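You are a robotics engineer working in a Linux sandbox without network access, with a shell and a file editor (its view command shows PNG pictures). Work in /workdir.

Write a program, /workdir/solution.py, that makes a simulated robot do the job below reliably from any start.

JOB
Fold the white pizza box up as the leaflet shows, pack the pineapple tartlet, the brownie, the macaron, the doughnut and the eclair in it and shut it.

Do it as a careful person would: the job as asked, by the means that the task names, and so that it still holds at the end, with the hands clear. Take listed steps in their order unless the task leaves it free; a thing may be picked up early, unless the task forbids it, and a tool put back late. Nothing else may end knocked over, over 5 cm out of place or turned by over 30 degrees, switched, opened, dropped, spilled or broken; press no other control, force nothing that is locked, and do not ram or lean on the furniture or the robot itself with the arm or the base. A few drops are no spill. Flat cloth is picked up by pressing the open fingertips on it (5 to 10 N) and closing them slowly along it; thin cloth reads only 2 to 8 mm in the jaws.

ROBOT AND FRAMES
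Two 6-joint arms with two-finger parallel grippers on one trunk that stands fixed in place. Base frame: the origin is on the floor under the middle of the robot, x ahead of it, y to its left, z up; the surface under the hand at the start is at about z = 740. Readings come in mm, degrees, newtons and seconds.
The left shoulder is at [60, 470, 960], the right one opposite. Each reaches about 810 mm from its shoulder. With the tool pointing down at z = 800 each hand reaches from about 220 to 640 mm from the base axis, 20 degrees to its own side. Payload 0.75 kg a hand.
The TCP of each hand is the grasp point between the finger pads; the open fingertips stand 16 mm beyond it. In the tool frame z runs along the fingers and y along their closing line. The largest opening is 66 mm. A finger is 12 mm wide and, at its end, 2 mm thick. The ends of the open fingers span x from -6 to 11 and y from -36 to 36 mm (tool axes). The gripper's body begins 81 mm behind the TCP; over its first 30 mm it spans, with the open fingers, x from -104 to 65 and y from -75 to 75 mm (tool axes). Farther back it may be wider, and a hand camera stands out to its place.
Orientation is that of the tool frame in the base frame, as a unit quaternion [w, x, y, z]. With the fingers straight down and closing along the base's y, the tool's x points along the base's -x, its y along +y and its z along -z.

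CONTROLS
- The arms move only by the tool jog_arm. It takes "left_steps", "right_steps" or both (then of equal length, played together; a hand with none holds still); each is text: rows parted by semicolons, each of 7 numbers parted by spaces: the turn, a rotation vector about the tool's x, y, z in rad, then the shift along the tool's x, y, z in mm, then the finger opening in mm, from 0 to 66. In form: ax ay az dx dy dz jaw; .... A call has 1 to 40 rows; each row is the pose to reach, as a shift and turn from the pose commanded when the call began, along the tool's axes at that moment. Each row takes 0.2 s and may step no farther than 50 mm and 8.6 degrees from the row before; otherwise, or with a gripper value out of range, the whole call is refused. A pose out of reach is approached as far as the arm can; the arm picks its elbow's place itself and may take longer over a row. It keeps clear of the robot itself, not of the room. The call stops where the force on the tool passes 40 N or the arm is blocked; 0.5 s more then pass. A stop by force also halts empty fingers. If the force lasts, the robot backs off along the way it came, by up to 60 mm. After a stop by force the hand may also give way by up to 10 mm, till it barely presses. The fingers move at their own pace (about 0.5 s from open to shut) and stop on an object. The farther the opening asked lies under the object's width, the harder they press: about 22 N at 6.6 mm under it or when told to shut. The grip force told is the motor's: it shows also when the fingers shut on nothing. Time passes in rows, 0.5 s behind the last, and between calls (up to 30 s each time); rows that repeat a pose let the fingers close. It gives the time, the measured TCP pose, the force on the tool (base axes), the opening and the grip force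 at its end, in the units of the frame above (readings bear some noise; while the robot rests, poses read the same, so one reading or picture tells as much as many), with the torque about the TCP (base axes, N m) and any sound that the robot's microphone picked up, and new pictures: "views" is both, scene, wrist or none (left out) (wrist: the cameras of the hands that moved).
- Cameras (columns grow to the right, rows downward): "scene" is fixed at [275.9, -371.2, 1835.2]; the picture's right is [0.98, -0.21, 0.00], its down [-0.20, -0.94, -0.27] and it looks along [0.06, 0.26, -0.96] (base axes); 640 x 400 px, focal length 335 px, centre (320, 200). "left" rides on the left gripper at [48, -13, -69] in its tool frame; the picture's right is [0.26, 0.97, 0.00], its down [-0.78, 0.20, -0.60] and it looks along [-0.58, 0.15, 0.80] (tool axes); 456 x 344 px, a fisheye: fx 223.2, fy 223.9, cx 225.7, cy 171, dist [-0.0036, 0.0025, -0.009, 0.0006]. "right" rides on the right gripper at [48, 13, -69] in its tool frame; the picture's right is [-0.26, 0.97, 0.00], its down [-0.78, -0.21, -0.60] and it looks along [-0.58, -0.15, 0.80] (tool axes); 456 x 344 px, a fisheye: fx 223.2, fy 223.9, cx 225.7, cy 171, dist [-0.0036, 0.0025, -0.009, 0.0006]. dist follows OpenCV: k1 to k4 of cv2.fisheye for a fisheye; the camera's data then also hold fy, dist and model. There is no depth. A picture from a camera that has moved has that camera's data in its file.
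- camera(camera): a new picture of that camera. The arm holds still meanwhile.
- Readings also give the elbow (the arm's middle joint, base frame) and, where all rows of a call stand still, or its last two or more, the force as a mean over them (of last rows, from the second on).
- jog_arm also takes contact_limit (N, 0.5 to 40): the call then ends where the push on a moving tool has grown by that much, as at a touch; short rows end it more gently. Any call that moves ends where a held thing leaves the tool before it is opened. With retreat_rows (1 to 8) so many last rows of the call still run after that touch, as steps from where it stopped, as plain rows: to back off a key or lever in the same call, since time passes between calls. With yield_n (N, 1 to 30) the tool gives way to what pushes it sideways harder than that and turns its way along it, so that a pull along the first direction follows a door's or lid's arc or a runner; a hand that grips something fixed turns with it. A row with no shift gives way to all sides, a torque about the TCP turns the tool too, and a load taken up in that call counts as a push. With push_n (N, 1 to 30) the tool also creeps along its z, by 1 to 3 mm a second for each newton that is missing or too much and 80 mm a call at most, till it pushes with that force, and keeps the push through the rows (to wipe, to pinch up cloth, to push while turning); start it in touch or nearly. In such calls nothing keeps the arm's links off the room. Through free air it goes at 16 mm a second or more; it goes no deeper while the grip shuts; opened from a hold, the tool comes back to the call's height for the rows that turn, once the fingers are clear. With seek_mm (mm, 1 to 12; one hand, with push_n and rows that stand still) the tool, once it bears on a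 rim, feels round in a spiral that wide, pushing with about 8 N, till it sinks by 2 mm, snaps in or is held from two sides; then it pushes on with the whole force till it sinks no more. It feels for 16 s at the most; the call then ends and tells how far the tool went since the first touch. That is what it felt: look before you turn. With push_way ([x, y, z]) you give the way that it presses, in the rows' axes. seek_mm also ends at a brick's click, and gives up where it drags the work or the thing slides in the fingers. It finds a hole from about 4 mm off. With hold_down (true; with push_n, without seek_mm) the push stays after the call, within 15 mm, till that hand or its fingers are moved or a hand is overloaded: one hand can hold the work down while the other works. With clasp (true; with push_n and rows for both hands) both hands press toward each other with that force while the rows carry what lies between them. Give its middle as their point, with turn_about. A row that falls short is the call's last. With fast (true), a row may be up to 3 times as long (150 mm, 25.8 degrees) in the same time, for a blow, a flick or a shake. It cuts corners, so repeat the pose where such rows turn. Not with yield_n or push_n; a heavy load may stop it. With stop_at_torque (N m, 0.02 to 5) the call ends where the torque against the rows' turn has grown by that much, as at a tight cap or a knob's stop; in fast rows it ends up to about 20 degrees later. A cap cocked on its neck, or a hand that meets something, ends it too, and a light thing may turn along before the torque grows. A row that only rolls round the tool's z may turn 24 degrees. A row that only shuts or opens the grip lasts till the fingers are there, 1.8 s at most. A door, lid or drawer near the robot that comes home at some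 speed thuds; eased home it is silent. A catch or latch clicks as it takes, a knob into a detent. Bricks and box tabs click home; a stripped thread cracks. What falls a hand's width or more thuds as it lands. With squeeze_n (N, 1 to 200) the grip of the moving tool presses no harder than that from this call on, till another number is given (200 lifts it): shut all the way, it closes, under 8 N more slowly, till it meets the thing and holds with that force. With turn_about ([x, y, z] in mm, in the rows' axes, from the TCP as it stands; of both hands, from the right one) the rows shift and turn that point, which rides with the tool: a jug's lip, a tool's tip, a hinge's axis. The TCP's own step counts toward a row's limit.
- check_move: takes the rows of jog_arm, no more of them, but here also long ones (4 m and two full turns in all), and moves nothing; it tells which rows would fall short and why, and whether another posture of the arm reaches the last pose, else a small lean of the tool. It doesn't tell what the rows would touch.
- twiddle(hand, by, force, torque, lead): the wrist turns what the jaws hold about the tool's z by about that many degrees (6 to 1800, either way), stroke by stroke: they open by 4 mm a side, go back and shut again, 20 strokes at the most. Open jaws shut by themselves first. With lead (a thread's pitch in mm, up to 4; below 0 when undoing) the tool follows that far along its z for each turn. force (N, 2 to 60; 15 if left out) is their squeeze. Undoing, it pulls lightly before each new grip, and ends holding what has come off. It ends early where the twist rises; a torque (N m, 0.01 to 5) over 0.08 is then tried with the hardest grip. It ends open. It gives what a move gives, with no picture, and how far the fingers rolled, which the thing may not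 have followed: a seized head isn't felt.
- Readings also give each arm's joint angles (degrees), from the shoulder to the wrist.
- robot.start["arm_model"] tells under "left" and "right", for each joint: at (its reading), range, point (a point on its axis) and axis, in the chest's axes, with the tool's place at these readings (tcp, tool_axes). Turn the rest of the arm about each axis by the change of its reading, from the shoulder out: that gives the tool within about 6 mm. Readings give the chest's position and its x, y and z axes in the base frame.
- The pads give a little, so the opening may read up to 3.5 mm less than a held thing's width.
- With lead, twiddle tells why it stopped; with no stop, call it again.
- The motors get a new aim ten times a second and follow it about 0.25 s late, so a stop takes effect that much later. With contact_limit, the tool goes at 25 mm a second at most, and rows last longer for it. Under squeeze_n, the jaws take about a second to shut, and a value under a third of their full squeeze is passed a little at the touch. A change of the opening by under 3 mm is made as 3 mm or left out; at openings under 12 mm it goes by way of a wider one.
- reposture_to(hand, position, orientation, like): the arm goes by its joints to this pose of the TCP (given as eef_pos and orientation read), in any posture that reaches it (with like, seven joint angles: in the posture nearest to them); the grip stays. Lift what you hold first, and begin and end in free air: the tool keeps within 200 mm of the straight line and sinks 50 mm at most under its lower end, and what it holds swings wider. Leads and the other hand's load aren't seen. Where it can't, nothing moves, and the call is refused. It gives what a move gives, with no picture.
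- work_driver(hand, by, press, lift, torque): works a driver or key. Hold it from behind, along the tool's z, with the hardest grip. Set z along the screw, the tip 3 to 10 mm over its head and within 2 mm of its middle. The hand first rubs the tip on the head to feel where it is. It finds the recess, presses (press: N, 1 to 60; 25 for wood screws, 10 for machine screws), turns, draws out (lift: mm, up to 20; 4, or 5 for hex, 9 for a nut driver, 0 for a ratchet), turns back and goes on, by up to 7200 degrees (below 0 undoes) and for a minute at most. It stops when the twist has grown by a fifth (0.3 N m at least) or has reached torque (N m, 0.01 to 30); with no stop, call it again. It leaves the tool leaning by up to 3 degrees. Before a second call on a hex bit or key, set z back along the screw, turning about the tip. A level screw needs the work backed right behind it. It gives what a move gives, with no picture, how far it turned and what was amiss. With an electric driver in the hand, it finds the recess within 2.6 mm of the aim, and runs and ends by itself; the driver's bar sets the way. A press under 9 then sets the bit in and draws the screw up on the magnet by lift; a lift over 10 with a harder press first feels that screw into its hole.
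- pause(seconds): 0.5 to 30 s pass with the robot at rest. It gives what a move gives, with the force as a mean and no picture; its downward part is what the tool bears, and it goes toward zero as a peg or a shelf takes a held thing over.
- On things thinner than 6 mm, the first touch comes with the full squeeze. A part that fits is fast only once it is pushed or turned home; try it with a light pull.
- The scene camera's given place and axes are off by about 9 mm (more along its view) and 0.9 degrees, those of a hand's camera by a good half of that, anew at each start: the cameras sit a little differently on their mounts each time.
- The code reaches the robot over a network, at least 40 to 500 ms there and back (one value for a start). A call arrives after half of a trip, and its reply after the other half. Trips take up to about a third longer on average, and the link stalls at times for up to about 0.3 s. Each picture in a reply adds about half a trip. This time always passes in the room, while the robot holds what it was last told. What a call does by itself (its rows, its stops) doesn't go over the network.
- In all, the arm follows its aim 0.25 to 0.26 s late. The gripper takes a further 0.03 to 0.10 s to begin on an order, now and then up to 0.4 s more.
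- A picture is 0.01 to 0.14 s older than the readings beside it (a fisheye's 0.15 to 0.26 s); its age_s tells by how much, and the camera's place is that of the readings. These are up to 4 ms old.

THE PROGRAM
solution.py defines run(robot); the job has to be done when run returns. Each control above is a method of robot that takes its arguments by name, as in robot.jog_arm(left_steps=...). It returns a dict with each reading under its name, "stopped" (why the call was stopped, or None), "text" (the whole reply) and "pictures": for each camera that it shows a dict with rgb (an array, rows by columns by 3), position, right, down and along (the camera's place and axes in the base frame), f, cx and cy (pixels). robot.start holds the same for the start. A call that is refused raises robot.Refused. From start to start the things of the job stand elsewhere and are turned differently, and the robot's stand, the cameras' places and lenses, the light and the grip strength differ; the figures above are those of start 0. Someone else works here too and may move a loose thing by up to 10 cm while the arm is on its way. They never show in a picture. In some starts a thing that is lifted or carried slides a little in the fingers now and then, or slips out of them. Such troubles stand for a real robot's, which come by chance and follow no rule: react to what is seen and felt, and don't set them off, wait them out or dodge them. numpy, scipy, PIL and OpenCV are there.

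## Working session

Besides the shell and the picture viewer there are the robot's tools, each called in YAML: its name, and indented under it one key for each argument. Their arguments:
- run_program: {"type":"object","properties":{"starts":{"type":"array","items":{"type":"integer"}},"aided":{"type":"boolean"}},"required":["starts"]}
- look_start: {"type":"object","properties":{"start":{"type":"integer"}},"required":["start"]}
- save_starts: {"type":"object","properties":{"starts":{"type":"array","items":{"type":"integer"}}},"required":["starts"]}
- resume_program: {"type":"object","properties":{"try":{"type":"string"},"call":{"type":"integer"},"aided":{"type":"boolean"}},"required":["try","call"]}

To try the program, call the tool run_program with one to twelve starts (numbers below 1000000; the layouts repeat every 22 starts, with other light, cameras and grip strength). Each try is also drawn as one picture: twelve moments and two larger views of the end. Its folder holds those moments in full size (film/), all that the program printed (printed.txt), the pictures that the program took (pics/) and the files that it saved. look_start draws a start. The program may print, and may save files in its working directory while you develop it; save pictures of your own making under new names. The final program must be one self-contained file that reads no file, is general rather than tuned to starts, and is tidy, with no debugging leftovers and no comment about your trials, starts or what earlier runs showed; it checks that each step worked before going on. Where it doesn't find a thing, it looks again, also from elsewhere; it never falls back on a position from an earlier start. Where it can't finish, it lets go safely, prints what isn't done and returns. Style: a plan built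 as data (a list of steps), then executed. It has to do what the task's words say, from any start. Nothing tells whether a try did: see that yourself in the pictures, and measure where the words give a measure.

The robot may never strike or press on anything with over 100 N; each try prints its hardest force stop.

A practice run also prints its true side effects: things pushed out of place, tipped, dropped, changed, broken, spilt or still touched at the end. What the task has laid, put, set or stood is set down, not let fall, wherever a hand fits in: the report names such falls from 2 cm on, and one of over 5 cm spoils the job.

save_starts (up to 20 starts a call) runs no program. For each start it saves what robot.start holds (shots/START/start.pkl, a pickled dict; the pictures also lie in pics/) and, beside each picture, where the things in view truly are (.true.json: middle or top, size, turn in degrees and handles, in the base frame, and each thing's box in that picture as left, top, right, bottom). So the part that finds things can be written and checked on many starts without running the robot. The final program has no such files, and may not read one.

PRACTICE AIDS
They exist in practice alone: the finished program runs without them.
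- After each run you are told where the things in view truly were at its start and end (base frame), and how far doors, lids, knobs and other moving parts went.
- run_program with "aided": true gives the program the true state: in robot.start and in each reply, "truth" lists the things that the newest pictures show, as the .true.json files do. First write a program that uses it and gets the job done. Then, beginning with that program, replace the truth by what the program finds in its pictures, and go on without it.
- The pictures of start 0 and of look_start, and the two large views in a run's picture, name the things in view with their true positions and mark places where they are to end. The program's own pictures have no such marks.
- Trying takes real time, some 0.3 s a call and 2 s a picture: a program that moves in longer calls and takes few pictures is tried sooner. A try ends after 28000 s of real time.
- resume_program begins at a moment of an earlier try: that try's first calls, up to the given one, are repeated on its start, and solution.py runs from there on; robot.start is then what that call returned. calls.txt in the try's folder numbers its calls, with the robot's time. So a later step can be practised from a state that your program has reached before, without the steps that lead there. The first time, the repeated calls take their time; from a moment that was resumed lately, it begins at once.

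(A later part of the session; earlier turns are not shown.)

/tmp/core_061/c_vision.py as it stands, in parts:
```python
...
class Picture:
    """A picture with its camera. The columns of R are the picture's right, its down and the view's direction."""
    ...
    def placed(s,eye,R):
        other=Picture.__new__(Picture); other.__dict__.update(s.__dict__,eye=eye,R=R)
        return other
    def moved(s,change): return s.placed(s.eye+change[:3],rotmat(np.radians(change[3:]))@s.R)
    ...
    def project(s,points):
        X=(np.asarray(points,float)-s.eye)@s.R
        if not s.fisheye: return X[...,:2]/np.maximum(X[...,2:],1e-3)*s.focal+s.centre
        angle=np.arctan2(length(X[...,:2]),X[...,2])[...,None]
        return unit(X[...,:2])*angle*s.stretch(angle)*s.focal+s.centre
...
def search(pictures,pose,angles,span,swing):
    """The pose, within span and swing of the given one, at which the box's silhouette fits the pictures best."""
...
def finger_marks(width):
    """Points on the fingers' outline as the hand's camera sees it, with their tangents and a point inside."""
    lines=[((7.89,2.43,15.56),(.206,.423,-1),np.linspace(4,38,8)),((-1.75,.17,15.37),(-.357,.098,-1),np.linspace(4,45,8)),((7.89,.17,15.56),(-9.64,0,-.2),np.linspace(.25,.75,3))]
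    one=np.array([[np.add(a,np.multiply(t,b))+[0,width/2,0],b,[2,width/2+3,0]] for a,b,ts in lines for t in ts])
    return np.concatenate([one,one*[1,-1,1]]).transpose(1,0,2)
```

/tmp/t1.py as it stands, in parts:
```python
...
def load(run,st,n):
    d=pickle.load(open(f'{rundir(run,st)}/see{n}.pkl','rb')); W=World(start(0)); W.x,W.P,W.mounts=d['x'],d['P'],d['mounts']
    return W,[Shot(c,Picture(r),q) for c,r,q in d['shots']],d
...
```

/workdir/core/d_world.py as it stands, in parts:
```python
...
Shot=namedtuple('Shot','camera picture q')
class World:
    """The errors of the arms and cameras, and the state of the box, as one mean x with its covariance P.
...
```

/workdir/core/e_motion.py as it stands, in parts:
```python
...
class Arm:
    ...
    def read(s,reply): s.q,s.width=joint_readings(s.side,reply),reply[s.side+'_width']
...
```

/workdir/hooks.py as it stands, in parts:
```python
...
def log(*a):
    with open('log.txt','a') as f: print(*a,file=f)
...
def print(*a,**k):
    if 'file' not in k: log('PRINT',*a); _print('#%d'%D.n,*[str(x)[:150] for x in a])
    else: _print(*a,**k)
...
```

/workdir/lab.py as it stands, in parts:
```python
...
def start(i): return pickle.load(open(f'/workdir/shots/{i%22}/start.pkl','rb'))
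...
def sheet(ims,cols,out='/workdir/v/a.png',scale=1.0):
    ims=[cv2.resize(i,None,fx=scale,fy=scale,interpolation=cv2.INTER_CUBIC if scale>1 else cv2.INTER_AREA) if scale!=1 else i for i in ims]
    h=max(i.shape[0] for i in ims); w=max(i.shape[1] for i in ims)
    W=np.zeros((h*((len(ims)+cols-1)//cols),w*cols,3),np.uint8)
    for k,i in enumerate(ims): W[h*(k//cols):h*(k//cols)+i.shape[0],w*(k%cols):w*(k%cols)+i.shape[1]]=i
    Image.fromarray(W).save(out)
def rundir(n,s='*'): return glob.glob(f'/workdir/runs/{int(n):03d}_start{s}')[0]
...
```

```bash
cd /workdir; for s in 2 3 4 5 6 7 10 11 12 13 14; do echo "--- $s"; grep -E "stroke" runs/062_start$s/log.txt | cut -c1-150 | sed -E 's/ t[0-9]+ stroke:13/ /' | awk '{printf "%s || ", $0; if(NR%4==0) print ""}' | cut -c1-330 | head -12; done 2>/dev/null | head -40
```

```text
--- 2
#31 t61 stroke:1241 |r 94,-61,4 off 1,-1,1 w66/64 F -7,-2,20 || #32 t63 stroke:1243 |r 96,-62,3 off 3,-2,1 w55/59 F 21,9,7 P414,-89,-2 || #33 t67 stroke:1247 |r 94,-66,5 off 1,-6,1 w47/54 F 18,5,7 P409,-89,-4 sideF=31 || #34 t71 stroke:1251 |r 93,-60,30 off -1,0,2 w66/66 F -17,-10,3 sideF=10 || 
#36 t76 stroke:1241 |r 93,-62,3 off 0,-2,0 w65/64 F 6,1,21 || #37 t78 stroke:1243 |r 96,-63,4 off 3,-3,1 w53/59 F 16,4,6 P408,-89,-4 || #38 t81 stroke:1247 |r 93,-65,5 off 1,-5,1 w47/52 F 8,0,21 P404,-89,-6 sideF=60 || #39 t86 stroke:1251 |r 94,-61,41 off 0,-1,2 w66/66 F -16,-8,1 sideF=26 || 
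#41 t90 stroke:1241 |r 96,-61,3 off 3,-1,1 w58/59 F 14,6,20 || #42 t92 stroke:1243 |r 99,-64,4 off 6,-4,1 w43/54 F 9,-1,6 P402,-89,-7 || #43 t96 stroke:1247 |r 94,-64,8 off 1,-4,4 w37/42 F 5,-2,24 P400,-89,-8 sideF=80 || #44 t100 stroke:1251 |r 92,-60,47 off -2,0,1 w66/66 F -16,-8,3 sideF=39 || 
#71 t172 stroke:1241 |r -93,-60,3 off 0,0,0 w66/64 F 1,4,23 || #72 t175 stroke:1243 |r -93,-60,3 off 0,0,0 w58/59 F -9,-5,22 || #73 t180 stroke:1247 |r -99,-62,4 off -7,-2,1 w48/57 F -14,-1,15 P406,-85,-2 sideN=34 || #74 t184 stroke:1251 |r -93,-60,30 off 1,0,2 w66/66 F 7,8,-6 P409,-84,-1 sideN=10 || 
#76 t188 stroke:1241 |r -93,-61,3 off 0,-1,1 w63/63 F 2,3,24 || #77 t190 stroke:1243 |r -94,-61,3 off -1,-1,1 w57/58 F -10,-5,23 || #78 t194 stroke:1247 |r -98,-63,5 off -5,-3,1 w46/56 F -19,-4,16 P411,-83,0 sideN=61 || #79 t199 stroke:1251 |r -93,-59,42 off 1,1,2 w66/66 F 7,8,-5 sideN=28 || 
#126 t340 stroke:1241 |l 22,159,3 off 0,3,0 w62/62 F 6,-6,27 || #127 t342 stroke:1243 |l 22,161,3 off 0,6,0 w54/57 F -5,13,26 || #128 t347 stroke:1247 |l 20,161,3 off -2,5,-1 w49/53 F -8,24,20 top=9 inner=24 || #129 t352 stroke:1251 |l 22,155,32 off 0,-2,4 w66/66 F 9,-11,-4 top=0 inner=6 || 
--- 3
#40 t62 stroke:1241 |r 95,-61,3 off 2,-1,1 w66/64 F 20,13,19 || #41 t64 stroke:1243 |r 95,-62,3 off 2,-2,1 w56/59 F 21,9,7 || #42 t69 stroke:1247 |r 93,-63,5 off 0,-3,1 w25/55 F 3,0,4 P405,-92,1 sideF=11 || #43 t73 stroke:1251 |r 94,-63,30 off 0,-3,2 w66/66 F -22,-11,2 P405,-92,0 || 
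#45 t76 stroke:1241 |r 93,-62,3 off 1,-2,0 w63/63 F 15,6,24 P405,-92,1 || #46 t78 stroke:1243 |r 94,-63,3 off 1,-3,0 w57/58 F 21,8,5 P405,-92,0 || #47 t82 stroke:1247 |r 93,-66,4 off 1,-6,0 w47/56 F 11,3,18 P400,-92,-2 sideF=61 || #48 t86 stroke:1251 |r 91,-61,41 off -3,-1,1 w66/66 F -20,-10,3 sideF=27 || 
#75 t148 stroke:1241 |r -94,-62,4 off -2,-2,1 w66/64 F 1,1,28 P411,-85,-1 || #76 t150 stroke:1243 |r -97,-62,4 off -4,-2,1 w62/59 F -15,-7,29 || #77 t154 stroke:1247 |r -98,-63,4 off -5,-3,1 w51/61 F -18,-5,17 P411,-85,0 sideN=34 || #78 t158 stroke:1251 |r -92,-60,29 off 1,0,1 w65/66 F 8,9,-6 P413,-84,0 sideN=11 || 
#80 t162 stroke:1241 |r -94,-61,4 off -2,-1,1 w65/63 F -2,1,25 || #81 t164 stroke:1243 |r -95,-61,4 off -2,-1,1 w55/58 F -9,-3,22 || #82 t167 stroke:1247 |r -97,-63,4 off -5,-3,0 w47/54 F -16,-2,14 P414,-83,1 sideN=62 || #83 t172 stroke:1251 |r -92,-61,42 off 1,-1,2 w66/66 F 8,10,-5 P415,-83,1 sideN=28 || 
#130 t296 stroke:1241 |l 20,157,4 off -2,1,1 w64/62 F -2,1,25 || #131 t298 stroke:1243 |l 20,159,3 off -2,3,1 w61/57 F -9,15,25 || #132 t302 stroke:1247 |l 19,159,4 off -3,4,0 w51/60 F -8,19,17 top=12 inner=22 || #133 t307 stroke:1251 |l 21,156,30 off -1,-1,2 w65/66 F 11,-12,-5 top=0 inner=4 || 
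#165 t383 stroke:1241 |r -94,-237,3 off -6,-2,0 w58/57 F -8,-1,26 || #166 t385 stroke:1243 |r -94,-237,3 off -6,-2,0 w45/52 F -10,-2,20 || #167 t389 stroke:1247 |r -93,-238,3 off -5,-3,-1 w43/44 F -22,-8,19 wingN=36 || #168 t393 stroke:1251 |r -88,-234,29 off 1,1,1 w66/66 F 9,8,-6 wingN=12 || 
#170 t397 stroke:1241 |r -89,-237,3 off -1,-2,0 w56/56 F 0,0,28 || #171 t399 stroke:1243 |r -89,-237,3 off -1,-2,0 w48/51 F -7,-2,19 || #172 t403 stroke:1247 |r -94,-239,5 off -6,-4,1 w37/47 F -25,-7,15 P415,10,1 wingN=65 || #173 t407 stroke:1251 |r -90,-236,36 off -1,-1,0 w64/66 F 8,9,-6 wingN=30 || 
#180 t428 stroke:1241 |r 88,-296,3 off 0,-1,0 w57/57 F -2,-1,19 || #181 t430 stroke:1243 |r 89,-296,2 off 1,-1,0 w49/52 F 24,6,3 || #182 t434 stroke:1247 |r 88,-300,4 off 0,-5,0 w43/48 F 18,2,4 P416,9,-1 wingF=34 || #183 t438 stroke:1251 |r 89,-296,28 off 0,-1,0 w66/66 F -18,-6,3 P417,8,-1 wingF=13 || 
#185 t442 stroke:1241 |r 89,-298,2 off 1,-3,0 w55/56 F 6,1,20 P417,9,-1 || #186 t443 stroke:1243 |r 89,-298,3 off 1,-3,0 w50/51 F 21,5,6 P417,8,-1 || #187 t447 stroke:1247 |r 88,-302,4 off 0,-7,0 w39/49 F 13,0,15 P420,7,-3 wingF=58 || #188 t451 stroke:1251 |r 88,-297,35 off -1,-2,1 w66/66 F -14,-6,2 P420,7,-4 wingF=27 || 
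#210 t494 stroke:1241 |r -1,-358,3 off -1,-6,0 w57/57 F 10,-3,26 || #211 t496 stroke:1243 |r -1,-360,3 off -1,-8,0 w44/52 F -5,-10,17 || #212 t501 stroke:1247 |r -1,-360,3 off -1,-7,0 w42/43 F -11,-19,20 lip=34 || #213 t505 stroke:1251 |r -1,-355,30 off -1,-2,2 w64/66 F 12,2,-6 lip=12 || 
#215 t508 stroke:1241 |r -3,-356,3 off -3,-4,0 w56/56 F 1,-2,21 || #216 t510 stroke:1243 |r -3,-356,3 off -3,-4,0 w46/51 F -8,-8,19 || #217 t514 stroke:1247 |r -3,-357,5 off -3,-5,1 w40/45 F -11,-19,18 lip=67 || #218 t518 stroke:1251 |r 0,-356,37 off 0,-3,1 w64/66 F 12,4,-7 lip=30 || 
--- 4
#40 t70 stroke:1241 |r 93,-60,3 off 0,0,0 w66/64 F 7,6,21 || #41 t72 stroke:1243 |r 92,-63,3 off -1,-3,0 w56/59 F -2,-4,6 P411,-88,-1 || #42 t76 stroke:1247 |r 92,-64,4 off -1,-4,1 w48/55 F 16,7,6 P408,-88,-2 sideF=32 || #43 t80 stroke:1251 |r 95,-60,28 off 2,0,0 w64/66 F -19,-9,2 sideF=10 || 
#45 t84 stroke:1241 |r 93,-61,2 off 1,-1,-1 w64/63 F -7,-3,21 || #46 t86 stroke:1243 |r 94,-62,3 off 2,-2,0 w55/58 F 14,4,5 P407,-88,-2 || #47 t90 stroke:1247 |r 90,-64,3 off -2,-4,-1 w47/54 F 3,-2,22 P403,-88,-4 sideF=60 || #48 t94 stroke:1251 |r 93,-61,39 off -1,-1,0 w66/66 F -16,-8,2 sideF=27 || 
#50 t98 stroke:1241 |r 93,-61,3 off 0,-1,0 w58/58 F -1,1,18 P404,-88,-4 || #51 t100 stroke:1243 |r 98,-63,3 off 5,-3,1 w45/53 F 15,4,6 P402,-88,-5 || #52 t104 stroke:1247 |r 90,-64,4 off -3,-4,-1 w41/44 F 6,-1,22 P399,-88,-6 sideF=79 || #53 t108 stroke:1251 |r 93,-62,48 off 0,-2,1 w66/66 F -16,-8,2 sideF=36 || 
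#80 t175 stroke:1241 |r -94,-63,5 off -2,-3,2 w66/64 F 0,2,29 || #81 t177 stroke:1243 |r -97,-63,4 off -4,-3,1 w58/59 F -12,-8,30 P408,-87,0 || #82 t182 stroke:1247 |r -95,-64,4 off -3,-4,0 w52/57 F -16,-6,19 P409,-87,0 sideN=35 || #83 t186 stroke:1251 |r -93,-60,30 off 1,0,2 w65/66 F 7,8,-6 P410,-86,0 sideN=12 || 
#85 t190 stroke:1241 |r -93,-61,4 off -1,-1,1 w65/63 F -1,3,24 || #86 t192 stroke:1243 |r -93,-61,4 off -1,-1,1 w56/58 F -8,-4,23 || #87 t196 stroke:1247 |r -97,-63,4 off -4,-3,0 w47/55 F -19,-6,16 P412,-86,1 sideN=64 || #88 t200 stroke:1251 |r -93,-60,43 off 1,0,1 w66/66 F 7,8,-5 P412,-85,1 sideN=29 || 
#134 t331 stroke:1241 |l 21,157,4 off -1,1,1 w63/62 F 3,-5,26 || #135 t333 stroke:1243 |l 20,158,4 off -2,3,1 w54/57 F -4,9,17 || #136 t337 stroke:1247 |l 21,157,5 off -1,2,1 w52/53 F -4,18,18 top=12 inner=22 || #137 t342 stroke:1251 |l 23,156,31 off 1,-1,3 w66/66 F 11,-12,-5 top=1 inner=5 || 
#169 t424 stroke:1241 |r -94,-235,3 off -6,0,1 w58/57 F -5,1,34 || #170 t426 stroke:1243 |r -96,-235,3 off -8,0,0 w49/52 F -12,-1,28 || #171 t430 stroke:1247 |r -95,-237,3 off -7,-2,0 w42/48 F -21,-5,19 wingN=35 || #172 t434 stroke:1251 |r -89,-235,30 off 0,0,2 w65/66 F 8,6,-4 P418,13,1 wingN=12 || 
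#174 t438 stroke:1241 |r -91,-235,3 off -3,0,0 w55/56 F -1,3,22 || #175 t440 stroke:1243 |r -91,-236,3 off -3,-1,0 w47/51 F -13,-4,25 || #176 t444 stroke:1247 |r -94,-237,4 off -6,-2,0 w39/46 F -22,-5,16 P417,13,1 wingN=66 || #177 t449 stroke:1251 |r -88,-236,37 off 1,-1,1 w66/66 F 8,8,-6 wingN=31 || 
#184 t471 stroke:1241 |r 89,-296,2 off 1,-1,-1 w56/57 F 10,3,21 P417,14,1 || #185 t473 stroke:1243 |r 89,-297,2 off 1,-2,-1 w49/52 F 22,5,4 P418,13,1 || #186 t477 stroke:1247 |r 86,-300,3 off -2,-5,-1 w34/48 F 6,0,4 P420,12,-2 wingF=12 || #187 t481 stroke:1251 |r 90,-295,27 off 1,0,0 w65/66 F -15,-4,2 || 
#189 t485 stroke:1241 |r 87,-296,2 off -1,-1,-1 w56/56 F 8,2,22 || #190 t487 stroke:1243 |r 87,-297,2 off -1,-2,-1 w49/51 F 9,-2,-1 P421,12,-2 || #191 t490 stroke:1247 |r 86,-299,3 off -2,-4,-1 w39/48 F 6,-1,20 P424,11,-4 wingF=56 || #192 t495 stroke:1251 |r 90,-294,33 off 1,1,-1 w64/66 F -14,-4,2 wingF=24 || 
#194 t499 stroke:1241 |r 89,-296,1 off 1,-1,-1 w52/52 F 12,4,22 || #195 t501 stroke:1243 |r 91,-299,2 off 3,-4,-1 w41/47 F 18,3,3 P425,10,-5 || #196 t504 stroke:1247 |r 85,-300,3 off -3,-5,-1 w36/40 F 7,-1,20 P428,9,-7 wingF=71 || #197 t508 stroke:1251 |r 88,-295,39 off -1,0,0 w66/66 F -13,-4,1 wingF=32 || 
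#219 t556 stroke:1241 |r 0,-358,2 off 0,-6,-1 w56/57 F 11,-3,25 || #220 t558 stroke:1243 |r 0,-359,2 off 0,-6,-1 w44/52 F -5,-9,20 || #221 t562 stroke:1247 |r 1,-359,3 off 1,-7,-1 w41/43 F -4,-17,16 lip=35 || #222 t567 stroke:1251 |r 1,-354,29 off 1,-1,1 w64/66 F 9,3,-5 lip=12 || 
--- 5
#40 t75 stroke:1241 |r 93,-60,3 off 0,0,0 w65/64 F 14,7,22 || #41 t77 stroke:1243 |r 94,-61,3 off 2,-1,0 w56/59 F 23,10,7 P407,-87,-2 || #42 t81 stroke:1247 |r 95,-64,5 off 2,-4,1 w47/55 F 18,6,7 P403,-87,-4 sideF=31 || #43 t85 stroke:1251 |r 94,-60,30 off 0,0,2 w66/66 F -19,-10,2 sideF=10 || 
#45 t89 stroke:1241 |r 92,-62,3 off -1,-2,0 w66/64 F 5,2,23 || #46 t92 stroke:1243 |r 98,-63,3 off 6,-3,0 w50/59 F 12,2,3 P402,-87,-4 || #47 t93 stroke:1247 |r 105,-64,10 off 12,-4,6 w38/49 F -14,-8,4 P397,-85,-6 sideF=12 STOP stopped in row 3 (left hand): the force on the tool passed i || #76 t153 stroke:1241 |r 92,-59,3 off 0,
#77 t156 stroke:1243 |r 98,-62,3 off 6,-2,0 w48/59 F 22,7,7 P401,-87,-5 || #78 t159 stroke:1247 |r 90,-64,5 off -3,-4,0 w47/47 F 4,-2,24 P397,-87,-7 sideF=58 || #79 t164 stroke:1251 |r 94,-60,40 off 0,0,2 w66/66 F -17,-9,1 sideF=26 || #81 t168 stroke:1241 |r 93,-59,3 off 0,1,0 w58/59 F 13,7,24 || 
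#82 t170 stroke:1243 |r 98,-62,3 off 6,-2,0 w45/54 F 12,2,5 P396,-87,-7 sideF=27 || #83 t174 stroke:1247 |r 92,-63,8 off -1,-3,3 w38/44 F 6,-2,24 P392,-87,-9 sideF=80 || #84 t178 stroke:1251 |r 94,-60,47 off 0,0,1 w64/66 F -16,-8,2 sideF=40 || #111 t250 stroke:1241 |r -94,-62,5 off -1,-2,2 w66/64 F -3,-2,27 || 
#112 t252 stroke:1243 |r -97,-62,4 off -4,-2,1 w62/59 F -15,-5,30 P403,-84,-3 || #113 t256 stroke:1247 |r -99,-63,4 off -6,-3,1 w48/60 F -17,-6,17 P406,-83,-2 sideN=32 || #114 t260 stroke:1251 |r -93,-59,30 off 1,1,2 w66/66 F 7,8,-5 P407,-82,-1 sideN=10 || #116 t265 stroke:1241 |r -93,-60,4 off 0,0,1 w62/63 F 3,5,27 || 
#117 t267 stroke:1243 |r -93,-60,4 off 0,0,1 w57/58 F -13,-6,19 P408,-82,-1 || #118 t271 stroke:1247 |r -98,-62,5 off -5,-2,1 w46/56 F -18,-5,15 P409,-82,0 sideN=61 || #119 t275 stroke:1251 |r -93,-59,42 off 0,1,1 w66/66 F 8,8,-5 sideN=28 || #166 t415 stroke:1241 |l 21,159,4 off -1,3,1 w62/62 F 5,-4,24 || 
#167 t417 stroke:1243 |l 21,162,3 off -1,6,1 w51/57 F -4,11,23 || #168 t422 stroke:1247 |l 21,160,4 off -1,5,0 w50/50 F -3,14,23 top=10 inner=24 || #169 t426 stroke:1251 |l 22,155,31 off 0,-1,3 w66/66 F 11,-12,-6 top=1 inner=6 || #205 t525 stroke:1241 |r -94,-237,3 off -6,-2,1 w58/57 F -8,-3,32 || 
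```

```bash
cd /workdir; grep -E "see |stroke:1241|hold:1078|== " runs/062_start1/log.txt | cut -c1-130 | head -90
```

```text
== STEP find the box at call 0
  see 8 l+r 249 0.78 m191 [432.8 -82.2 -16.1] err [1.8 0.8 0.9] 0.1s
  see 11 l+r 237 0.77 m159 [431.7 -81.  -16.1] err [0.7 2.  0.9] 0.1s
  see 14 l+r 221 0.80 m166 [432.1 -80.8 -16. ] err [1.1 2.2 1. ] 0.1s
== STEP fold up the far side wall at call 14
  see 18 l+r 171 0.83 m133 [431.1 -81.8 -15.9] err [0.1 1.2 1.1] 0.1s
  see 23 l+r 205 0.85 m162 [428.3 -85.8  -6. ] err [-1.7  1.2  1. ] 0.1s
  see 27 l+r 164 0.85 m124 [428.1 -85.8  -5.9] err [-1.9  1.2  1.1] 0.1s
  see 32 l+r 201 0.84 m161 [422.1 -87.2  -3.1] err [-2.9  0.8  0.9] 0.1s
  see 36 l+r 175 0.85 m135 [421.9 -87.4  -3.2] err [-3.1  0.6  0.8] 0.0s
  see 41 l+r 183 0.83 m142 [407.8 -90.1  -0.4] err [-3.2  0.9  0.6] 0.1s
  see 45 l+r 245 0.84 m199 [407.7 -88.8  -0.3] err [-3.3  2.2  0.7] 0.1s
#46 t70 hold:1078 |l -1,86,2 off -1,2,-2 w0/0 F 2,-1,17 P410,-91,-1
  see 48 r 62 0.85 m52 [408.9 -88.5  -0.4] err [-1.1  2.5  0.6] 0.0s
#49 t77 stroke:1241 |r 93,-60,8 off 0,0,5 w65/64 F 0,0,28
  see 53 r 58 0.84 m49 [404.8 -87.6  -2.2] err [-1.2  2.4  0.8] 0.1s
#54 t91 stroke:1241 |r 95,-62,8 off 2,-2,5 w66/64 F 13,4,28
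  see 58 r 59 0.81 m49 [402.1 -87.8  -3.4] err [-0.9  3.2  0.6] 0.1s
#59 t105 stroke:1241 |r 96,-59,8 off 3,1,5 w59/60 F 13,6,27
  see 63 r 57 0.74 m37 [398.7 -88.6  -4.6] err [-1.3  2.4  1.4] 0.1s
  see 74 l+r 79 0.73 m46 [398.5 -87.3  -4.8] err [-1.5  3.7  1.2] 0.1s
== STEP fold up the near side wall at call 74
  see 79 l+r 181 0.77 m118 [399.3 -89.9  -5. ] err [-1.7  1.1  1. ] 0.1s
  see 84 l+r 180 0.78 m119 [414.3 -84.9  -1.2] err [-2.7  1.1  0.8] 0.1s
  see 88 l+r 246 0.78 m180 [414.1 -83.6  -1. ] err [-2.9  2.4  1. ] 0.1s
#89 t175 hold:1078 |l -2,87,2 off -2,3,-2 w0/0 F 2,-2,17
  see 91 r 60 0.77 m44 [412.5 -84.   -1.1] err [-4.5  2.   0.9] 0.0s
#92 t186 stroke:1241 |r -91,-58,7 off 1,2,5 w66/64 F 0,4,28
  see 96 r 61 0.83 m48 [415.7 -81.6  -0. ] err [-5.3  2.4  1. ] 0.1s
#97 t200 stroke:1241 |r -93,-61,7 off -1,-1,4 w65/64 F -4,-2,33 P421,-83,-1
  see 101 r 57 0.83 m46 [416.2 -81.2   0.3] err [-4.8  1.8  1.3] 0.1s
#102 t214 stroke:1241 |r -93,-61,7 off -1,-1,5 w65/63 F -6,-5,33
  see 106 r 63 0.81 m44 [418.  -79.6   0.6] err [-5.   2.4  0.6] 0.1s
  see 117 l+r 133 0.65 m69 [418.1 -79.5   1.2] err [-4.9  3.5  1.2] frontEarN=-37~6(-19) backEarN=-34~3(-19) 0.4s
== STEP fold in the near back ear at call 117
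  see 122 l+r 191 0.76 m123 [419.9 -81.8   0.9] err [-3.1  1.2  0.9] frontEarN=-37~6(-19) backEarN=-34~3(-19) 0.1s
  see 127 l+r 194 0.77 m129 [413.7 -86.7   0.3] err [-3.3  1.3  1.3] frontEarN=-37~6(-18) backEarN=-34~3(-19) 0.1s
  see 131 l+r 250 0.76 m172 [414.1 -85.3   0.3] err [-2.9  2.7  1.3] frontEarN=-37~5(-18) 0.1s
#132 t286 hold:1078 |l -1,87,2 off -1,3,-2 w0/0 F 6,-6,18
  see 134 r 84 0.61 m29 [416.  -81.7   0.3] err [-1.   6.3  1.3] backEarN=-32~3(-18) 0.2s
  see 137 r 91 0.76 m60 [415.4 -81.9   0.3] err [-1.6  6.1  1.3] 0.2s
== STEP fold in the far back ear at call 137
  see 139 r 60 0.72 m41 [415.1 -83.3   0.4] err [-1.9  4.7  1.4] 0.0s
  see 142 r 98 0.76 m69 [415.5 -82.9   0.3] err [-1.5  4.1  1.3] 0.1s
== STEP fold in the near front ear at call 142
  see 147 l+r 220 0.79 m163 [415.6 -86.2   0.3] err [-1.4  0.8  1.3] 0.0s
#148 t331 hold:1078 |r 1,-42,7 off 1,0,3 w0/0 F 4,3,28
  see 150 l 93 0.73 m58 [415.2 -83.7   0.5] err [-1.8  3.3  1.5] 0.0s
  see 153 l 104 0.72 m65 [415.8 -84.5   0.1] err [-1.2  2.5  1.1] 0.2s
== STEP straighten the near side wall at call 153
  see 156 l 72 0.77 m55 [415.  -84.8   0.4] err [-2.   2.2  1.4] 0.0s
== STEP fold in the far front ear at call 156
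  see 158 l 69 0.72 m44 [414.9 -86.4   0.1] err [-2.1  0.6  1.1] 0.0s
  see 161 l 81 0.75 m53 [415.4 -85.    0. ] err [-1.6  2.   1. ] 0.2s
== STEP straighten the far side wall at call 161
  see 164 l 37 0.74 m23 [415.4 -85.6  -0.3] err [-1.6  1.4 -0.3] 0.0s
== STEP fold up the front wall at call 164
  see 166 l 19 0.81 m18 [415.1 -85.7   0.2] err [-1.9  1.3  0.2] 0.0s
#167 t378 stroke:1241 |l 21,158,3 off -1,3,0 w62/62 F 2,-3,25
  see 171 l 20 0.82 m17 [416.3 -85.7   0.2] err [-0.7  1.3  0.2] 0.0s
  see 175 l 66 0.78 m44 [415.9 -84.6   0.2] err [-1.1  2.4  0.2] 0.1s
== STEP roll the inner wall over until its tabs click at call 175
  see 186 l 106 0.78 m79 [415.9 -83.8   0.3] err [-0.1  3.2  0.3] 0.1s
== STEP fold the near wing of the lid at call 186
  see 191 l+r 111 0.82 m84 [414.5 -84.9   0.5] err [-1.5  2.1  0.5] 0.0s
  see 197 l+r 151 0.77 m108 [414.8  13.    0.2] err [-3.2  2.   1.2] 0.1s
  see 200 l+r 199 0.79 m144 [414.5  13.1   0.1] err [-3.5  2.1  1.1] 0.1s
#201 t462 hold:1078 |l -2,-124,3 off -2,1,-1 w0/0 F 4,-2,19
  see 203 r 34 0.82 m28 [412.9  12.2   0. ] err [-5.1  1.2  1. ] 0.0s
#204 t473 stroke:1241 |r -95,-234,7 off -7,1,4 w58/57 F -9,1,38
  see 217 l+r+s 415 0.81 m325 [417.5  13.9   0.2] err [-1.5  1.9  0.2] 0.1s
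== FAILED fold the near wing of the lid
== STEP fold the near wing of the lid at call 217
  see 220 l+r 197 0.81 m149 [416.4  13.8   0.3] err [-2.6  1.8  0.3] 0.1s
#221 t505 hold:1078 |l -2,-124,3 off -2,1,-1 w0/0 F 4,-4,20
  see 223 r 35 0.82 m28 [414.2  13.1   0.1] err [-4.8  1.1  0.1] 0.0s
#224 t516 stroke:1241 |r -93,-234,7 off -5,1,4 w58/57 F -1,0,7 STOP stopped in row 13 (right hand): the force on the tool passed i
  see 236 l+r+s 420 0.80 m328 [417.4  14.2   0.2] err [-1.6  2.2  0.2] front=93~2(90) 0.1s
== FAILED fold the near wing of the lid
== STEP fold the near wing of the lid at call 236
  see 239 l+r 191 0.80 m138 [416.6  13.8   0.2] err [-2.4  1.8  0.2] 0.1s
#240 t547 hold:1078 |l -2,-124,3 off -2,1,-1 w0/0 F 8,-7,23
  see 242 r 35 0.82 m28 [414.9  13.    0.1] err [-4.1  1.   0.1] 0.0s
#243 t558 stroke:1241 |r -93,-235,7 off -5,0,4 w57/57 F 0,1,8 P420,12,0 STOP stopped in row 13 (right hand): the force on the tool
  see 255 l+r+s 418 0.80 m323 [418.1  14.3  -0. ] err [-1.9  3.3  1. ] front=93~2(90) 0.1s
== FAILED fold the near wing of the lid
== STEP fold the near wing of the lid at call 255
  see 258 l+r 190 0.81 m140 [417.4  13.6   0.1] err [-2.6  2.6  1.1] 0.1s
#259 t589 hold:1078 |l -1,-124,3 off -1,1,-1 w0/0 F 11,-12,19
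  see 261 r 35 0.82 m28 [415.5  12.9  -0. ] err [-4.5  1.9  1. ] 0.0s
```

```bash
cd /workdir; cat > /tmp/m1.py <<'E'
import pickle,glob,re,numpy as np,sys
np.set_printoptions(precision=1,suppress=True,linewidth=200)
run=sys.argv[1]
for d in sorted(glob.glob(f'runs/{run}_start*'),key=lambda p:int(p.split('start')[1])):
    fs=sorted(glob.glob(d+'/st*.pkl'),key=lambda p:int(re.search(r'st(\d+)\.pkl',p)[1]))
    s=pickle.load(open(fs[min(9,len(fs)-1)],'rb')); x=s['x']; sd=np.sqrt(np.diag(s['P']))
    L=open(d+'/log.txt').read()
    zr=[int(m) for m in re.findall(r'stroke:1241 \|r -?\d+,-?\d+,(-?\d+)',L)]; zl=[int(m) for m in re.findall(r'hold:1078 \|l -?\d+,(?:8\d|-12\d),(-?\d+)',L)]
    print(d[-7:],'L',x[6:9],x[9:15],'R',x[21:24],x[24:30],'zr %.1f zl %.1f'%(np.mean(zr),np.mean(zl)))
print(sd[:30])
E
python /tmp/m1.py 062; grep -n "def finger_marks" -A14 core/c_vision.py
```

```text
_start1 L [ 0.8 -0.6 -1.1] [-5.6  1.  -0.7 -0.3 -0.5  0.1] R [-3.5 -2.   4. ] [  8.3   4.8 -15.3  -0.    0.3  -0.5] zr 7.3 zl 2.6
_start2 L [ 2.5  2.4 -2.7] [-5.5  4.   0.4 -0.1 -0.   0.4] R [-0.7 -0.7 -0.4] [-5.4  0.2  0.5 -0.1 -0.6  0.1] zr 3.2 zl 1.0
_start3 L [ 2.4 -1.8 -3. ] [ 9.8  2.5 -9.4 -0.3 -0.1  0. ] R [-2.7  1.9  0.1] [-1.1  3.9 -0.5  0.  -0.9  0.4] zr 3.1 zl 2.8
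_start4 L [ 0.4 -2.8 -1.6] [-6.4  2.4 -2.7 -0.2  0.  -0.2] R [ 1.6  6.4 -0.1] [-0.7  2.5 -1.6 -0.7 -0.1  0.2] zr 2.7 zl 3.0
_start5 L [ 1.2  1.6 -0. ] [ 0.9 -9.9  5.1  0.3 -0.3  0.3] R [-2.2 -4.6  0.2] [-2.8 -0.5  4.6  0.2  0.  -0.1] zr 2.9 zl 2.5
_start6 L [ 1.9  1.5 -2.5] [-5.8 -0.4  2.1 -0.4 -0.5  0.2] R [-0.9 -2.  -1.7] [-1.  10.5 -3.   0.1  0.3  0.1] zr 2.9 zl 2.0
_start7 L [-2.7  1.7 -1.9] [ 1.8  0.6  2.   0.  -0.2  0.2] R [ 0.7 -3.2 -1.9] [ 8.   1.5 -8.5  0.5 -0.2 -0.5] zr 3.3 zl 3.2
start10 L [ 0.8  0.2 -0.6] [ 4.7 -0.5 -6.3 -0.1  0.1 -0.4] R [ 0.2  1.1 -0.5] [-0.3  4.8  1.3  0.8  0.2 -0.2] zr 3.2 zl 2.7
start11 L [-1.   1.9 -0.4] [ 1.3 -2.3 -8.9  0.2 -0.5  0.3] R [-1.4 -1.2 -0.1] [ 5.3 -4.3 -1.5  0.   0.3 -0. ] zr 3.2 zl 3.0
start12 L [ 0.5 -0.5 -1.9] [ 4.2 -0.2 -7.1 -0.3 -0.3 -0.4] R [ 0.1 -0.6 -2.3] [ 1.1  1.5 -5.8  0.1  0.2  0.1] zr 2.9 zl 2.5
start13 L [-1.7  0.3 -2.6] [ 1.7 -0.9 -1.8 -0.3 -0.1 -0.3] R [-2.9 -2.4 -0.8] [ 0.2  0.1 -2.9  0.2  0.   0.2] zr 3.0 zl 3.0
start14 L [ 0.6  0.3 -1. ] [ 2.3  0.4 -7.8 -0.3 -0.2 -0.1] R [ 1.6 -0.5 -0.3] [  6.6   5.8 -10.4  -0.6   0.6  -0.6] zr 3.6 zl 2.0
[0.3 0.2 0.3 0.1 0.2 0.2 3.5 2.7 1.4 0.1 0.2 0.2 0.1 0.1 0.1 0.3 0.2 0.2 0.1 0.1 0.2 3.4 2.7 0.9 0.1 0.2 0.3 0.1 0.1 0.1]
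210:def finger_marks(width):
211-    """Points on the fingers' outline as the hand's camera sees it, with their tangents and a point inside."""
212-    lines=[((7.89,2.43,15.56),(.206,.423,-1),np.linspace(4,38,8)),((-1.75,.17,15.37),(-.357,.098,-1),np.linspace(4,45,8)),((7.89,.17,15.56),(-9.64,0,-.2),np.linspace(.25,.75,3))]
213-    one=np.array([[np.add(a,np.multiply(t,b))+[0,width/2,0],b,[2,width/2+3,0]] for a,b,ts in lines for t in ts])
214-    return np.concatenate([one,one*[1,-1,1]]).transpose(1,0,2)
```

```bash
cd /workdir; cat /tmp/t1.py | head -40; cat lab.py; ls runs/062_start1/see*.pkl | head -5; cat build.py | head -60
```

```text
exec(open('/workdir/lab.py').read())
def load(run,st,n):
    d=pickle.load(open(f'{rundir(run,st)}/see{n}.pkl','rb')); W=World(start(0)); W.x,W.P,W.mounts=d['x'],d['P'],d['mounts']
    return W,[Shot(c,Picture(r),q) for c,r,q in d['shots']],d
ims=[]
for st in (0,19,8):
    for f in sorted(glob.glob(rundir(61,st)+'/see*.pkl'),key=lambda f:int(f.split('see')[-1][:-4])):
        n=int(f.split('see')[-1][:-4])
        if n<{0:350,19:330,8:296}[st]: continue
        W,shots,d=load(61,st,n); W.otherwise=LID_RESTS; t=time.time(); fit=W.find(shots); T={**d['known'],**d['truth']}
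        print(st,n,d['where'],[s.camera[0] for s in shots],fit and (len(fit.marks['kind']),round(fit.share,2),round(fit.merit)),W.pose,T['pose'],[(round(W.angles[k]),round(T[k])) for k in ('back','lid','lip')],round(time.time()-t,1))
        if (st,n) in ((0,352),(19,334)): ims+=[draw(W.view(s),W.pose,W.angles)[:344,:456] for s in shots]
sheet(ims,3)
"""Offline helpers on top of the core modules."""
import sys,json,pickle,glob,os,time
os.environ.setdefault('OMP_NUM_THREADS','1'); os.environ.setdefault('OPENBLAS_NUM_THREADS','1')
from PIL import Image
for _f in sorted(glob.glob('/workdir/core/*.py')): exec(compile(open(_f).read(),_f,'exec'),globals())
np.set_printoptions(precision=1,suppress=True,linewidth=170)
def start(i): return pickle.load(open(f'/workdir/shots/{i%22}/start.pkl','rb'))
def truth(i):
    return {t['name'].replace('white pizza ',''):t for c in ['scene','left','right'] for t in json.load(open(f'/workdir/shots/{i%22}/pics/000_{c}.true.json'))['things']}
def true_pose(i): t=truth(i)['box']; return np.array([*t['centre'][:2],t['yaw']%360-180])
def sheet(ims,cols,out='/workdir/v/a.png',scale=1.0):
    ims=[cv2.resize(i,None,fx=scale,fy=scale,interpolation=cv2.INTER_CUBIC if scale>1 else cv2.INTER_AREA) if scale!=1 else i for i in ims]
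    h=max(i.shape[0] for i in ims); w=max(i.shape[1] for i in ims)
    W=np.zeros((h*((len(ims)+cols-1)//cols),w*cols,3),np.uint8)
    for k,i in enumerate(ims): W[h*(k//cols):h*(k//cols)+i.shape[0],w*(k%cols):w*(k%cols)+i.shape[1]]=i
    Image.fromarray(W).save(out)
def rundir(n,s='*'): return glob.glob(f'/workdir/runs/{int(n):03d}_start{s}')[0]
def png(path): return np.array(Image.open(path).convert('RGB'))
def label(im,text): im=im.copy(); cv2.putText(im,text,(4,16),0,.55,(255,255,0),2); return im
def draw(picture,pose,angles,col=(255,0,0),im=None,scale=1):
    im=cv2.resize(picture.rgb,None,fx=scale,fy=scale,interpolation=cv2.INTER_CUBIC) if im is None else im
    for o in outlines(pose,angles):
        for a,b in zip(o,np.roll(o,-1,0)):
            P=np.linspace(a,b,max(2,int(length(a-b)/4))); P=P[(P-picture.eye)@picture.R[:,2]>5]
            for x,y in (picture.project(P)+.5)*scale-.5:
                if 0<=x<im.shape[1]-1 and 0<=y<im.shape[0]-1: im[int(round(y)),int(round(x))]=col
    return im
runs/062_start1/see101.pkl
runs/062_start1/see106.pkl
runs/062_start1/see11.pkl
runs/062_start1/see117.pkl
runs/062_start1/see122.pkl
"""python build.py [MODE(dev|fix[+p]) [resume=060_start3:57] [stop=WORDS] [fails=N]] : core/*.py -> solution.py, formatted; dev appends the logging hooks."""
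import ast,sys,glob,io,tokenize,re
WIDTH=120
class Selfish(ast.NodeTransformer):
    def visit_ClassDef(s,node):
        for f in node.body:
            if isinstance(f,ast.FunctionDef) and f.args.args and f.args.args[0].arg=='s':
                for n in ast.walk(f):
                    if isinstance(n,ast.Name) and n.id=='s': n.id='self'
                    if isinstance(n,ast.arg) and n.arg=='s': n.arg='self'
        return node
def tokens(text):
    return [t for t in tokenize.generate_tokens(io.StringIO(text).readline) if t.string.strip()]
def wrap(line):
    """Breaks one logical line inside its brackets, as shallowly as will do."""
    if len(line)<=WIDTH: return [line]
    indent=len(line)-len(line.lstrip()); text=line.strip()
    try: T=tokens(text+(' pass' if text.endswith(':') else ''))
    except Exception: return [line]
    T=[t for t in T if t.start[1]<len(text)]; breaks=[]; stack=[]; infor=[]; fs=0
    for i,t in enumerate(T):
        if t.type==tokenize.FSTRING_START: fs+=1
        if t.type==tokenize.FSTRING_END: fs-=1; continue
        if fs: continue
        if t.type==tokenize.OP and t.string in '([{': stack.append(t.end[1]); infor.append(False); breaks.append((t.end[1],len(stack),None,6,tuple(stack)))
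        elif t.type==tokenize.OP and t.string in ')]}': stack.pop(); infor.pop()
        elif stack and t.string=='for': breaks.append((t.start[1],len(stack),stack[-1],0,tuple(stack))); infor[-1]=True
        elif stack and t.string=='in': infor[-1]=False
        elif stack and t.string==',' and not infor[-1]: breaks.append((T[i+1].start[1],len(stack),stack[-1],1,tuple(stack)))
        elif stack and t.string in ('if','else','and','or'): breaks.append((t.start[1],len(stack),stack[-1],2,tuple(stack)))
        elif stack and t.string in '+-*@&|' and text[t.start[1]-1]==' ' and text[t.end[1]]==' ': breaks.append((t.start[1],len(stack),stack[-1],5,tuple(stack)))
    best={}
    def solve(start,col,cols):
        key=(start,col,tuple(sorted(cols.items())))
        if key in best: return best[key]
        if col+len(text)-start<=WIDTH: r=(0,[' '*col+text[start:]])
        else:
            r=(1e9,[' '*col+text[start:]])
            options=[b for b in breaks if start<b[0] and col+len(text[start:b[0]].rstrip())<=WIDTH]
            for pos,depth,opener,cost,st in sorted(options,key=lambda b:(b[1]*4+b[3],-b[0]))[:6]:
                c={o:cols[o] if o<=start else col+o-start for o in st}
                if opener is None: c[st[-1]]=max([indent]+[v for o,v in cols.items() if o in st])+4
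                k,rest=solve(pos,c[st[-1]],c); k+=10+depth*4+cost+(WIDTH-col-pos+start)/200
                if k<r[0]: r=(k,[' '*col+text[start:pos].rstrip()]+rest)
        best[key]=r; return r
    return solve(0,indent,{})[1]
def table(node):
    v=node.value; head=ast.unparse(node.targets[0])+' = '
    if isinstance(v,ast.Dict): items=[f'{ast.unparse(k)}: {ast.unparse(x)}' for k,x in zip(v.keys,v.values)]; b='{}'
    else: items=[ast.unparse(x) for x in v.elts]; b='[]'
    return [head+b[0]]+['    '+i+',' for i in items]+[b[1]]
def pretty(source):
    tree=Selfish().visit(ast.parse(source)); out=[]; was=None
    for i,node in enumerate(tree.body):
        kind='def' if isinstance(node,(ast.FunctionDef,ast.ClassDef)) else 'import' if isinstance(node,(ast.Import,ast.ImportFrom)) else 'line'
        if isinstance(node,ast.Expr) and isinstance(node.value,ast.Constant):
            if i==0: out+=['"""'+node.value.value+'"""']; continue
            kind='head'; lines=[('# ---- '+node.value.value[3:]+' ').ljust(WIDTH,'-')]
        else:
            lines=ast.unparse(node).split('\n')
```

```bash
cd /workdir; cat > /tmp/m2.py <<'E'
exec(open('/workdir/lab.py').read())
def load(run,st,n):
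    d=pickle.load(open(f'{rundir(run,st)}/see{n}.pkl','rb')); W=World(start(0)); W.x,W.P,W.mounts=d['x'],d['P'],d['mounts']
    return W,[Shot(c,Picture(r),q) for c,r,q in d['shots']],d
ims=[]
for st,n,w in ((1,14,66),(1,11,40)):
    W,shots,d=load(62,st,n); s=shots[1]; print(W.x[24:30],np.sqrt(np.diag(W.P))[24:30], s.picture.f if hasattr(s.picture,'f') else '', {k:v for k,v in d['shots'][1][1].items() if k!='rgb'})
    pic=s.picture.placed(*W.mounts['right']).moved(W.x[24:30]); P,_,_=finger_marks(w); im=cv2.resize(pic.rgb,None,fx=2,fy=2,interpolation=cv2.INTER_CUBIC)
    for x,y in (pic.project(P)+.5)*2-.5: cv2.circle(im,(int(round(x)),int(round(y))),2,(255,0,0),-1)
    ims.append(im[200:])
sheet(ims,1)
E
python /tmp/m2.py
```

```text
[  8.2   4.1 -14.3  -0.1   0.2  -0.8] [0.2 0.4 0.5 0.1 0.1 0.2]  {'position': array([ 308.4, -303.2,  890.7]), 'right': array([-0.2,  1. ,  0. ]), 'down': array([0.7, 0.2, 0.6]), 'along': array([ 0.6,  0.2, -0.8]), 'f': 223.2, 'cx': 225.7, 'cy': 171.0, 'fy': 223.9, 'dist': array([-0.,  0., -0.,  0.]), 'model': 'fisheye', 'age_s': 0.214}
[  7.9   4.2 -13.5   0.    0.2  -0.7] [0.3 0.5 0.6 0.2 0.2 0.2]  {'position': array([ 457.5, -329.6,  884.8]), 'right': array([-0.8, -0.5, -0.4]), 'down': array([-0.6,  0.4,  0.7]), 'along': array([-0.2,  0.8, -0.6]), 'f': 223.2, 'cx': 225.7, 'cy': 171.0, 'fy': 223.9, 'dist': array([-0.,  0., -0.,  0.]), 'model': 'fisheye', 'age_s': 0.225}
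```

View /workdir/v/a.png

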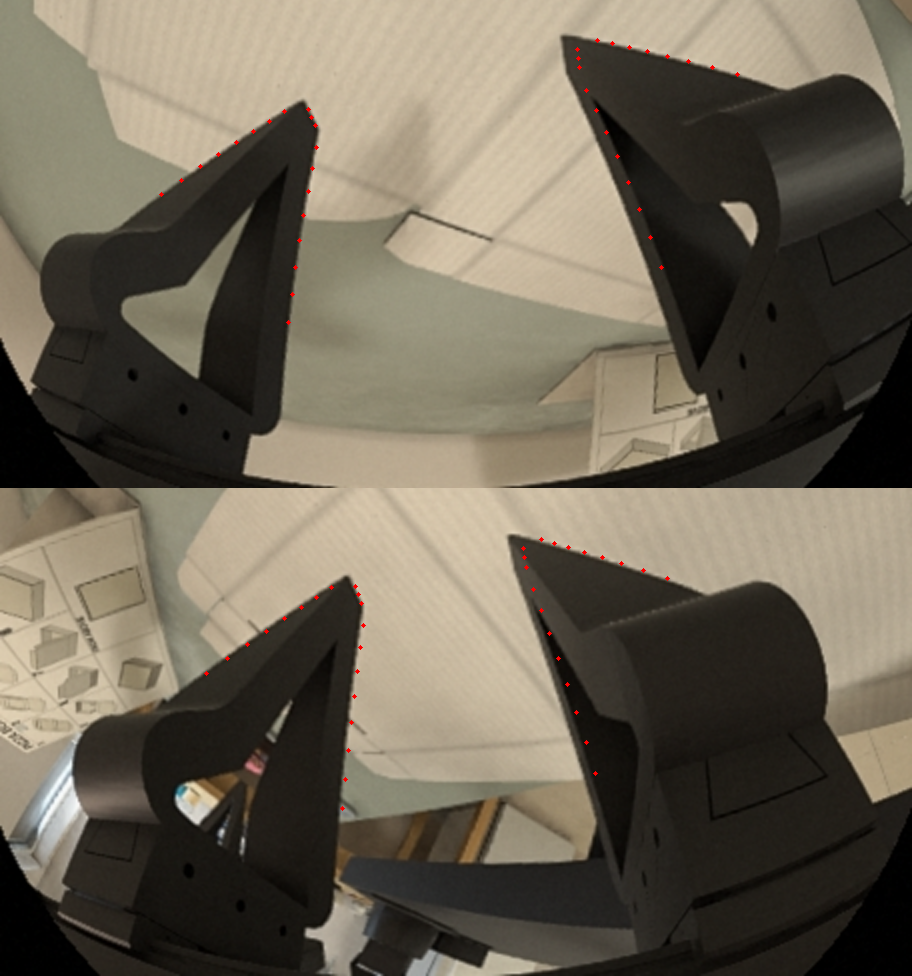

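```bash
cd /workdir; sed -n 1,45p core/c_vision.py
```

```text
'## Pictures'
class Picture:
    """A picture with its camera. The columns of R are the picture's right, its down and the view's direction."""
    def __init__(s,data):
        s.rgb=data['rgb']; s.eye=np.array(data['position'],float)
        s.R=Rotation.from_matrix(np.array([data['right'],data['down'],data['along']]).T).as_matrix()
        s.focal=np.array([data['f'],data.get('fy',data['f'])]); s.centre=np.array([data['cx'],data['cy']])
        s.fisheye=data.get('model')=='fisheye'; s.dist=np.array(data.get('dist',[0,0,0,0]),float)
        rgb=s.rgb.astype(np.float32)
        s.light=cv2.GaussianBlur(np.log(.75*rgb[...,0]+.25*rgb[...,2]+8),(0,0),.7)
        s.green=np.log(cv2.GaussianBlur(rgb,(0,0),1.)+4)@np.float32([-.65,1,-.35])
        value=cv2.GaussianBlur(rgb.max(2),(0,0),1.)
        dark=cv2.morphologyEx(np.uint8(value<.36*np.percentile(value,90)),cv2.MORPH_OPEN,np.ones((5,5),np.uint8))
        dark[:2]=dark[-2:]=dark[:,:2]=dark[:,-2:]=1
        s.clear=cv2.distanceTransform(1-dark,cv2.DIST_L2,3)
    def placed(s,eye,R):
        other=Picture.__new__(Picture); other.__dict__.update(s.__dict__,eye=eye,R=R)
        return other
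    def moved(s,change): return s.placed(s.eye+change[:3],rotmat(np.radians(change[3:]))@s.R)
    def stretch(s,angle):
        a=np.minimum(angle,1.3)**2
        return 1+a*(s.dist[0]+a*(s.dist[1]+a*(s.dist[2]+a*s.dist[3])))
    def project(s,points):
        X=(np.asarray(points,float)-s.eye)@s.R
        if not s.fisheye: return X[...,:2]/np.maximum(X[...,2:],1e-3)*s.focal+s.centre
        angle=np.arctan2(length(X[...,:2]),X[...,2])[...,None]
        return unit(X[...,:2])*angle*s.stretch(angle)*s.focal+s.centre
    def rays(s,pixels):
        m=(np.asarray(pixels,float)-s.centre)/s.focal; radius=length(m)[...,None]
        angle=radius/s.stretch(radius/s.stretch(radius)) if s.fisheye else np.arctan(radius)
        return np.concatenate([unit(m)*np.sin(angle),np.cos(angle)],-1)@s.R.T
    def ground(s,pixels,z):
        """Where the pixels' rays come down to the height z."""
        rays=s.rays(pixels)
        return s.eye+rays*np.clip((z-s.eye[2])/np.minimum(rays[...,2:],-1e-3),0,3000)
def sample(image,pixels):
    flat=np.float32(pixels).reshape(len(pixels),-1,2)
    return cv2.remap(image,flat[...,0],flat[...,1],cv2.INTER_LINEAR).reshape(pixels.shape[:-1]+image.shape[2:])
'## Finding the box by its silhouette on the greenish table'
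CELL=5.
WORK_AREA,WORK_MIDDLE=np.array([[210.,-700],[690,330]]),(420.,-100)
def card_map(picture,points):
    """For points on the table: 1 where the picture shows card, -1 where it shows table, 0 where it cannot tell."""
    pixels=picture.project(points); green=sample(picture.green,pixels)
    seen=(sample(picture.clear,pixels)>2)&(points[...,:2]>WORK_AREA[0]).all(-1)&(points[...,:2]<WORK_AREA[1]).all(-1)
```

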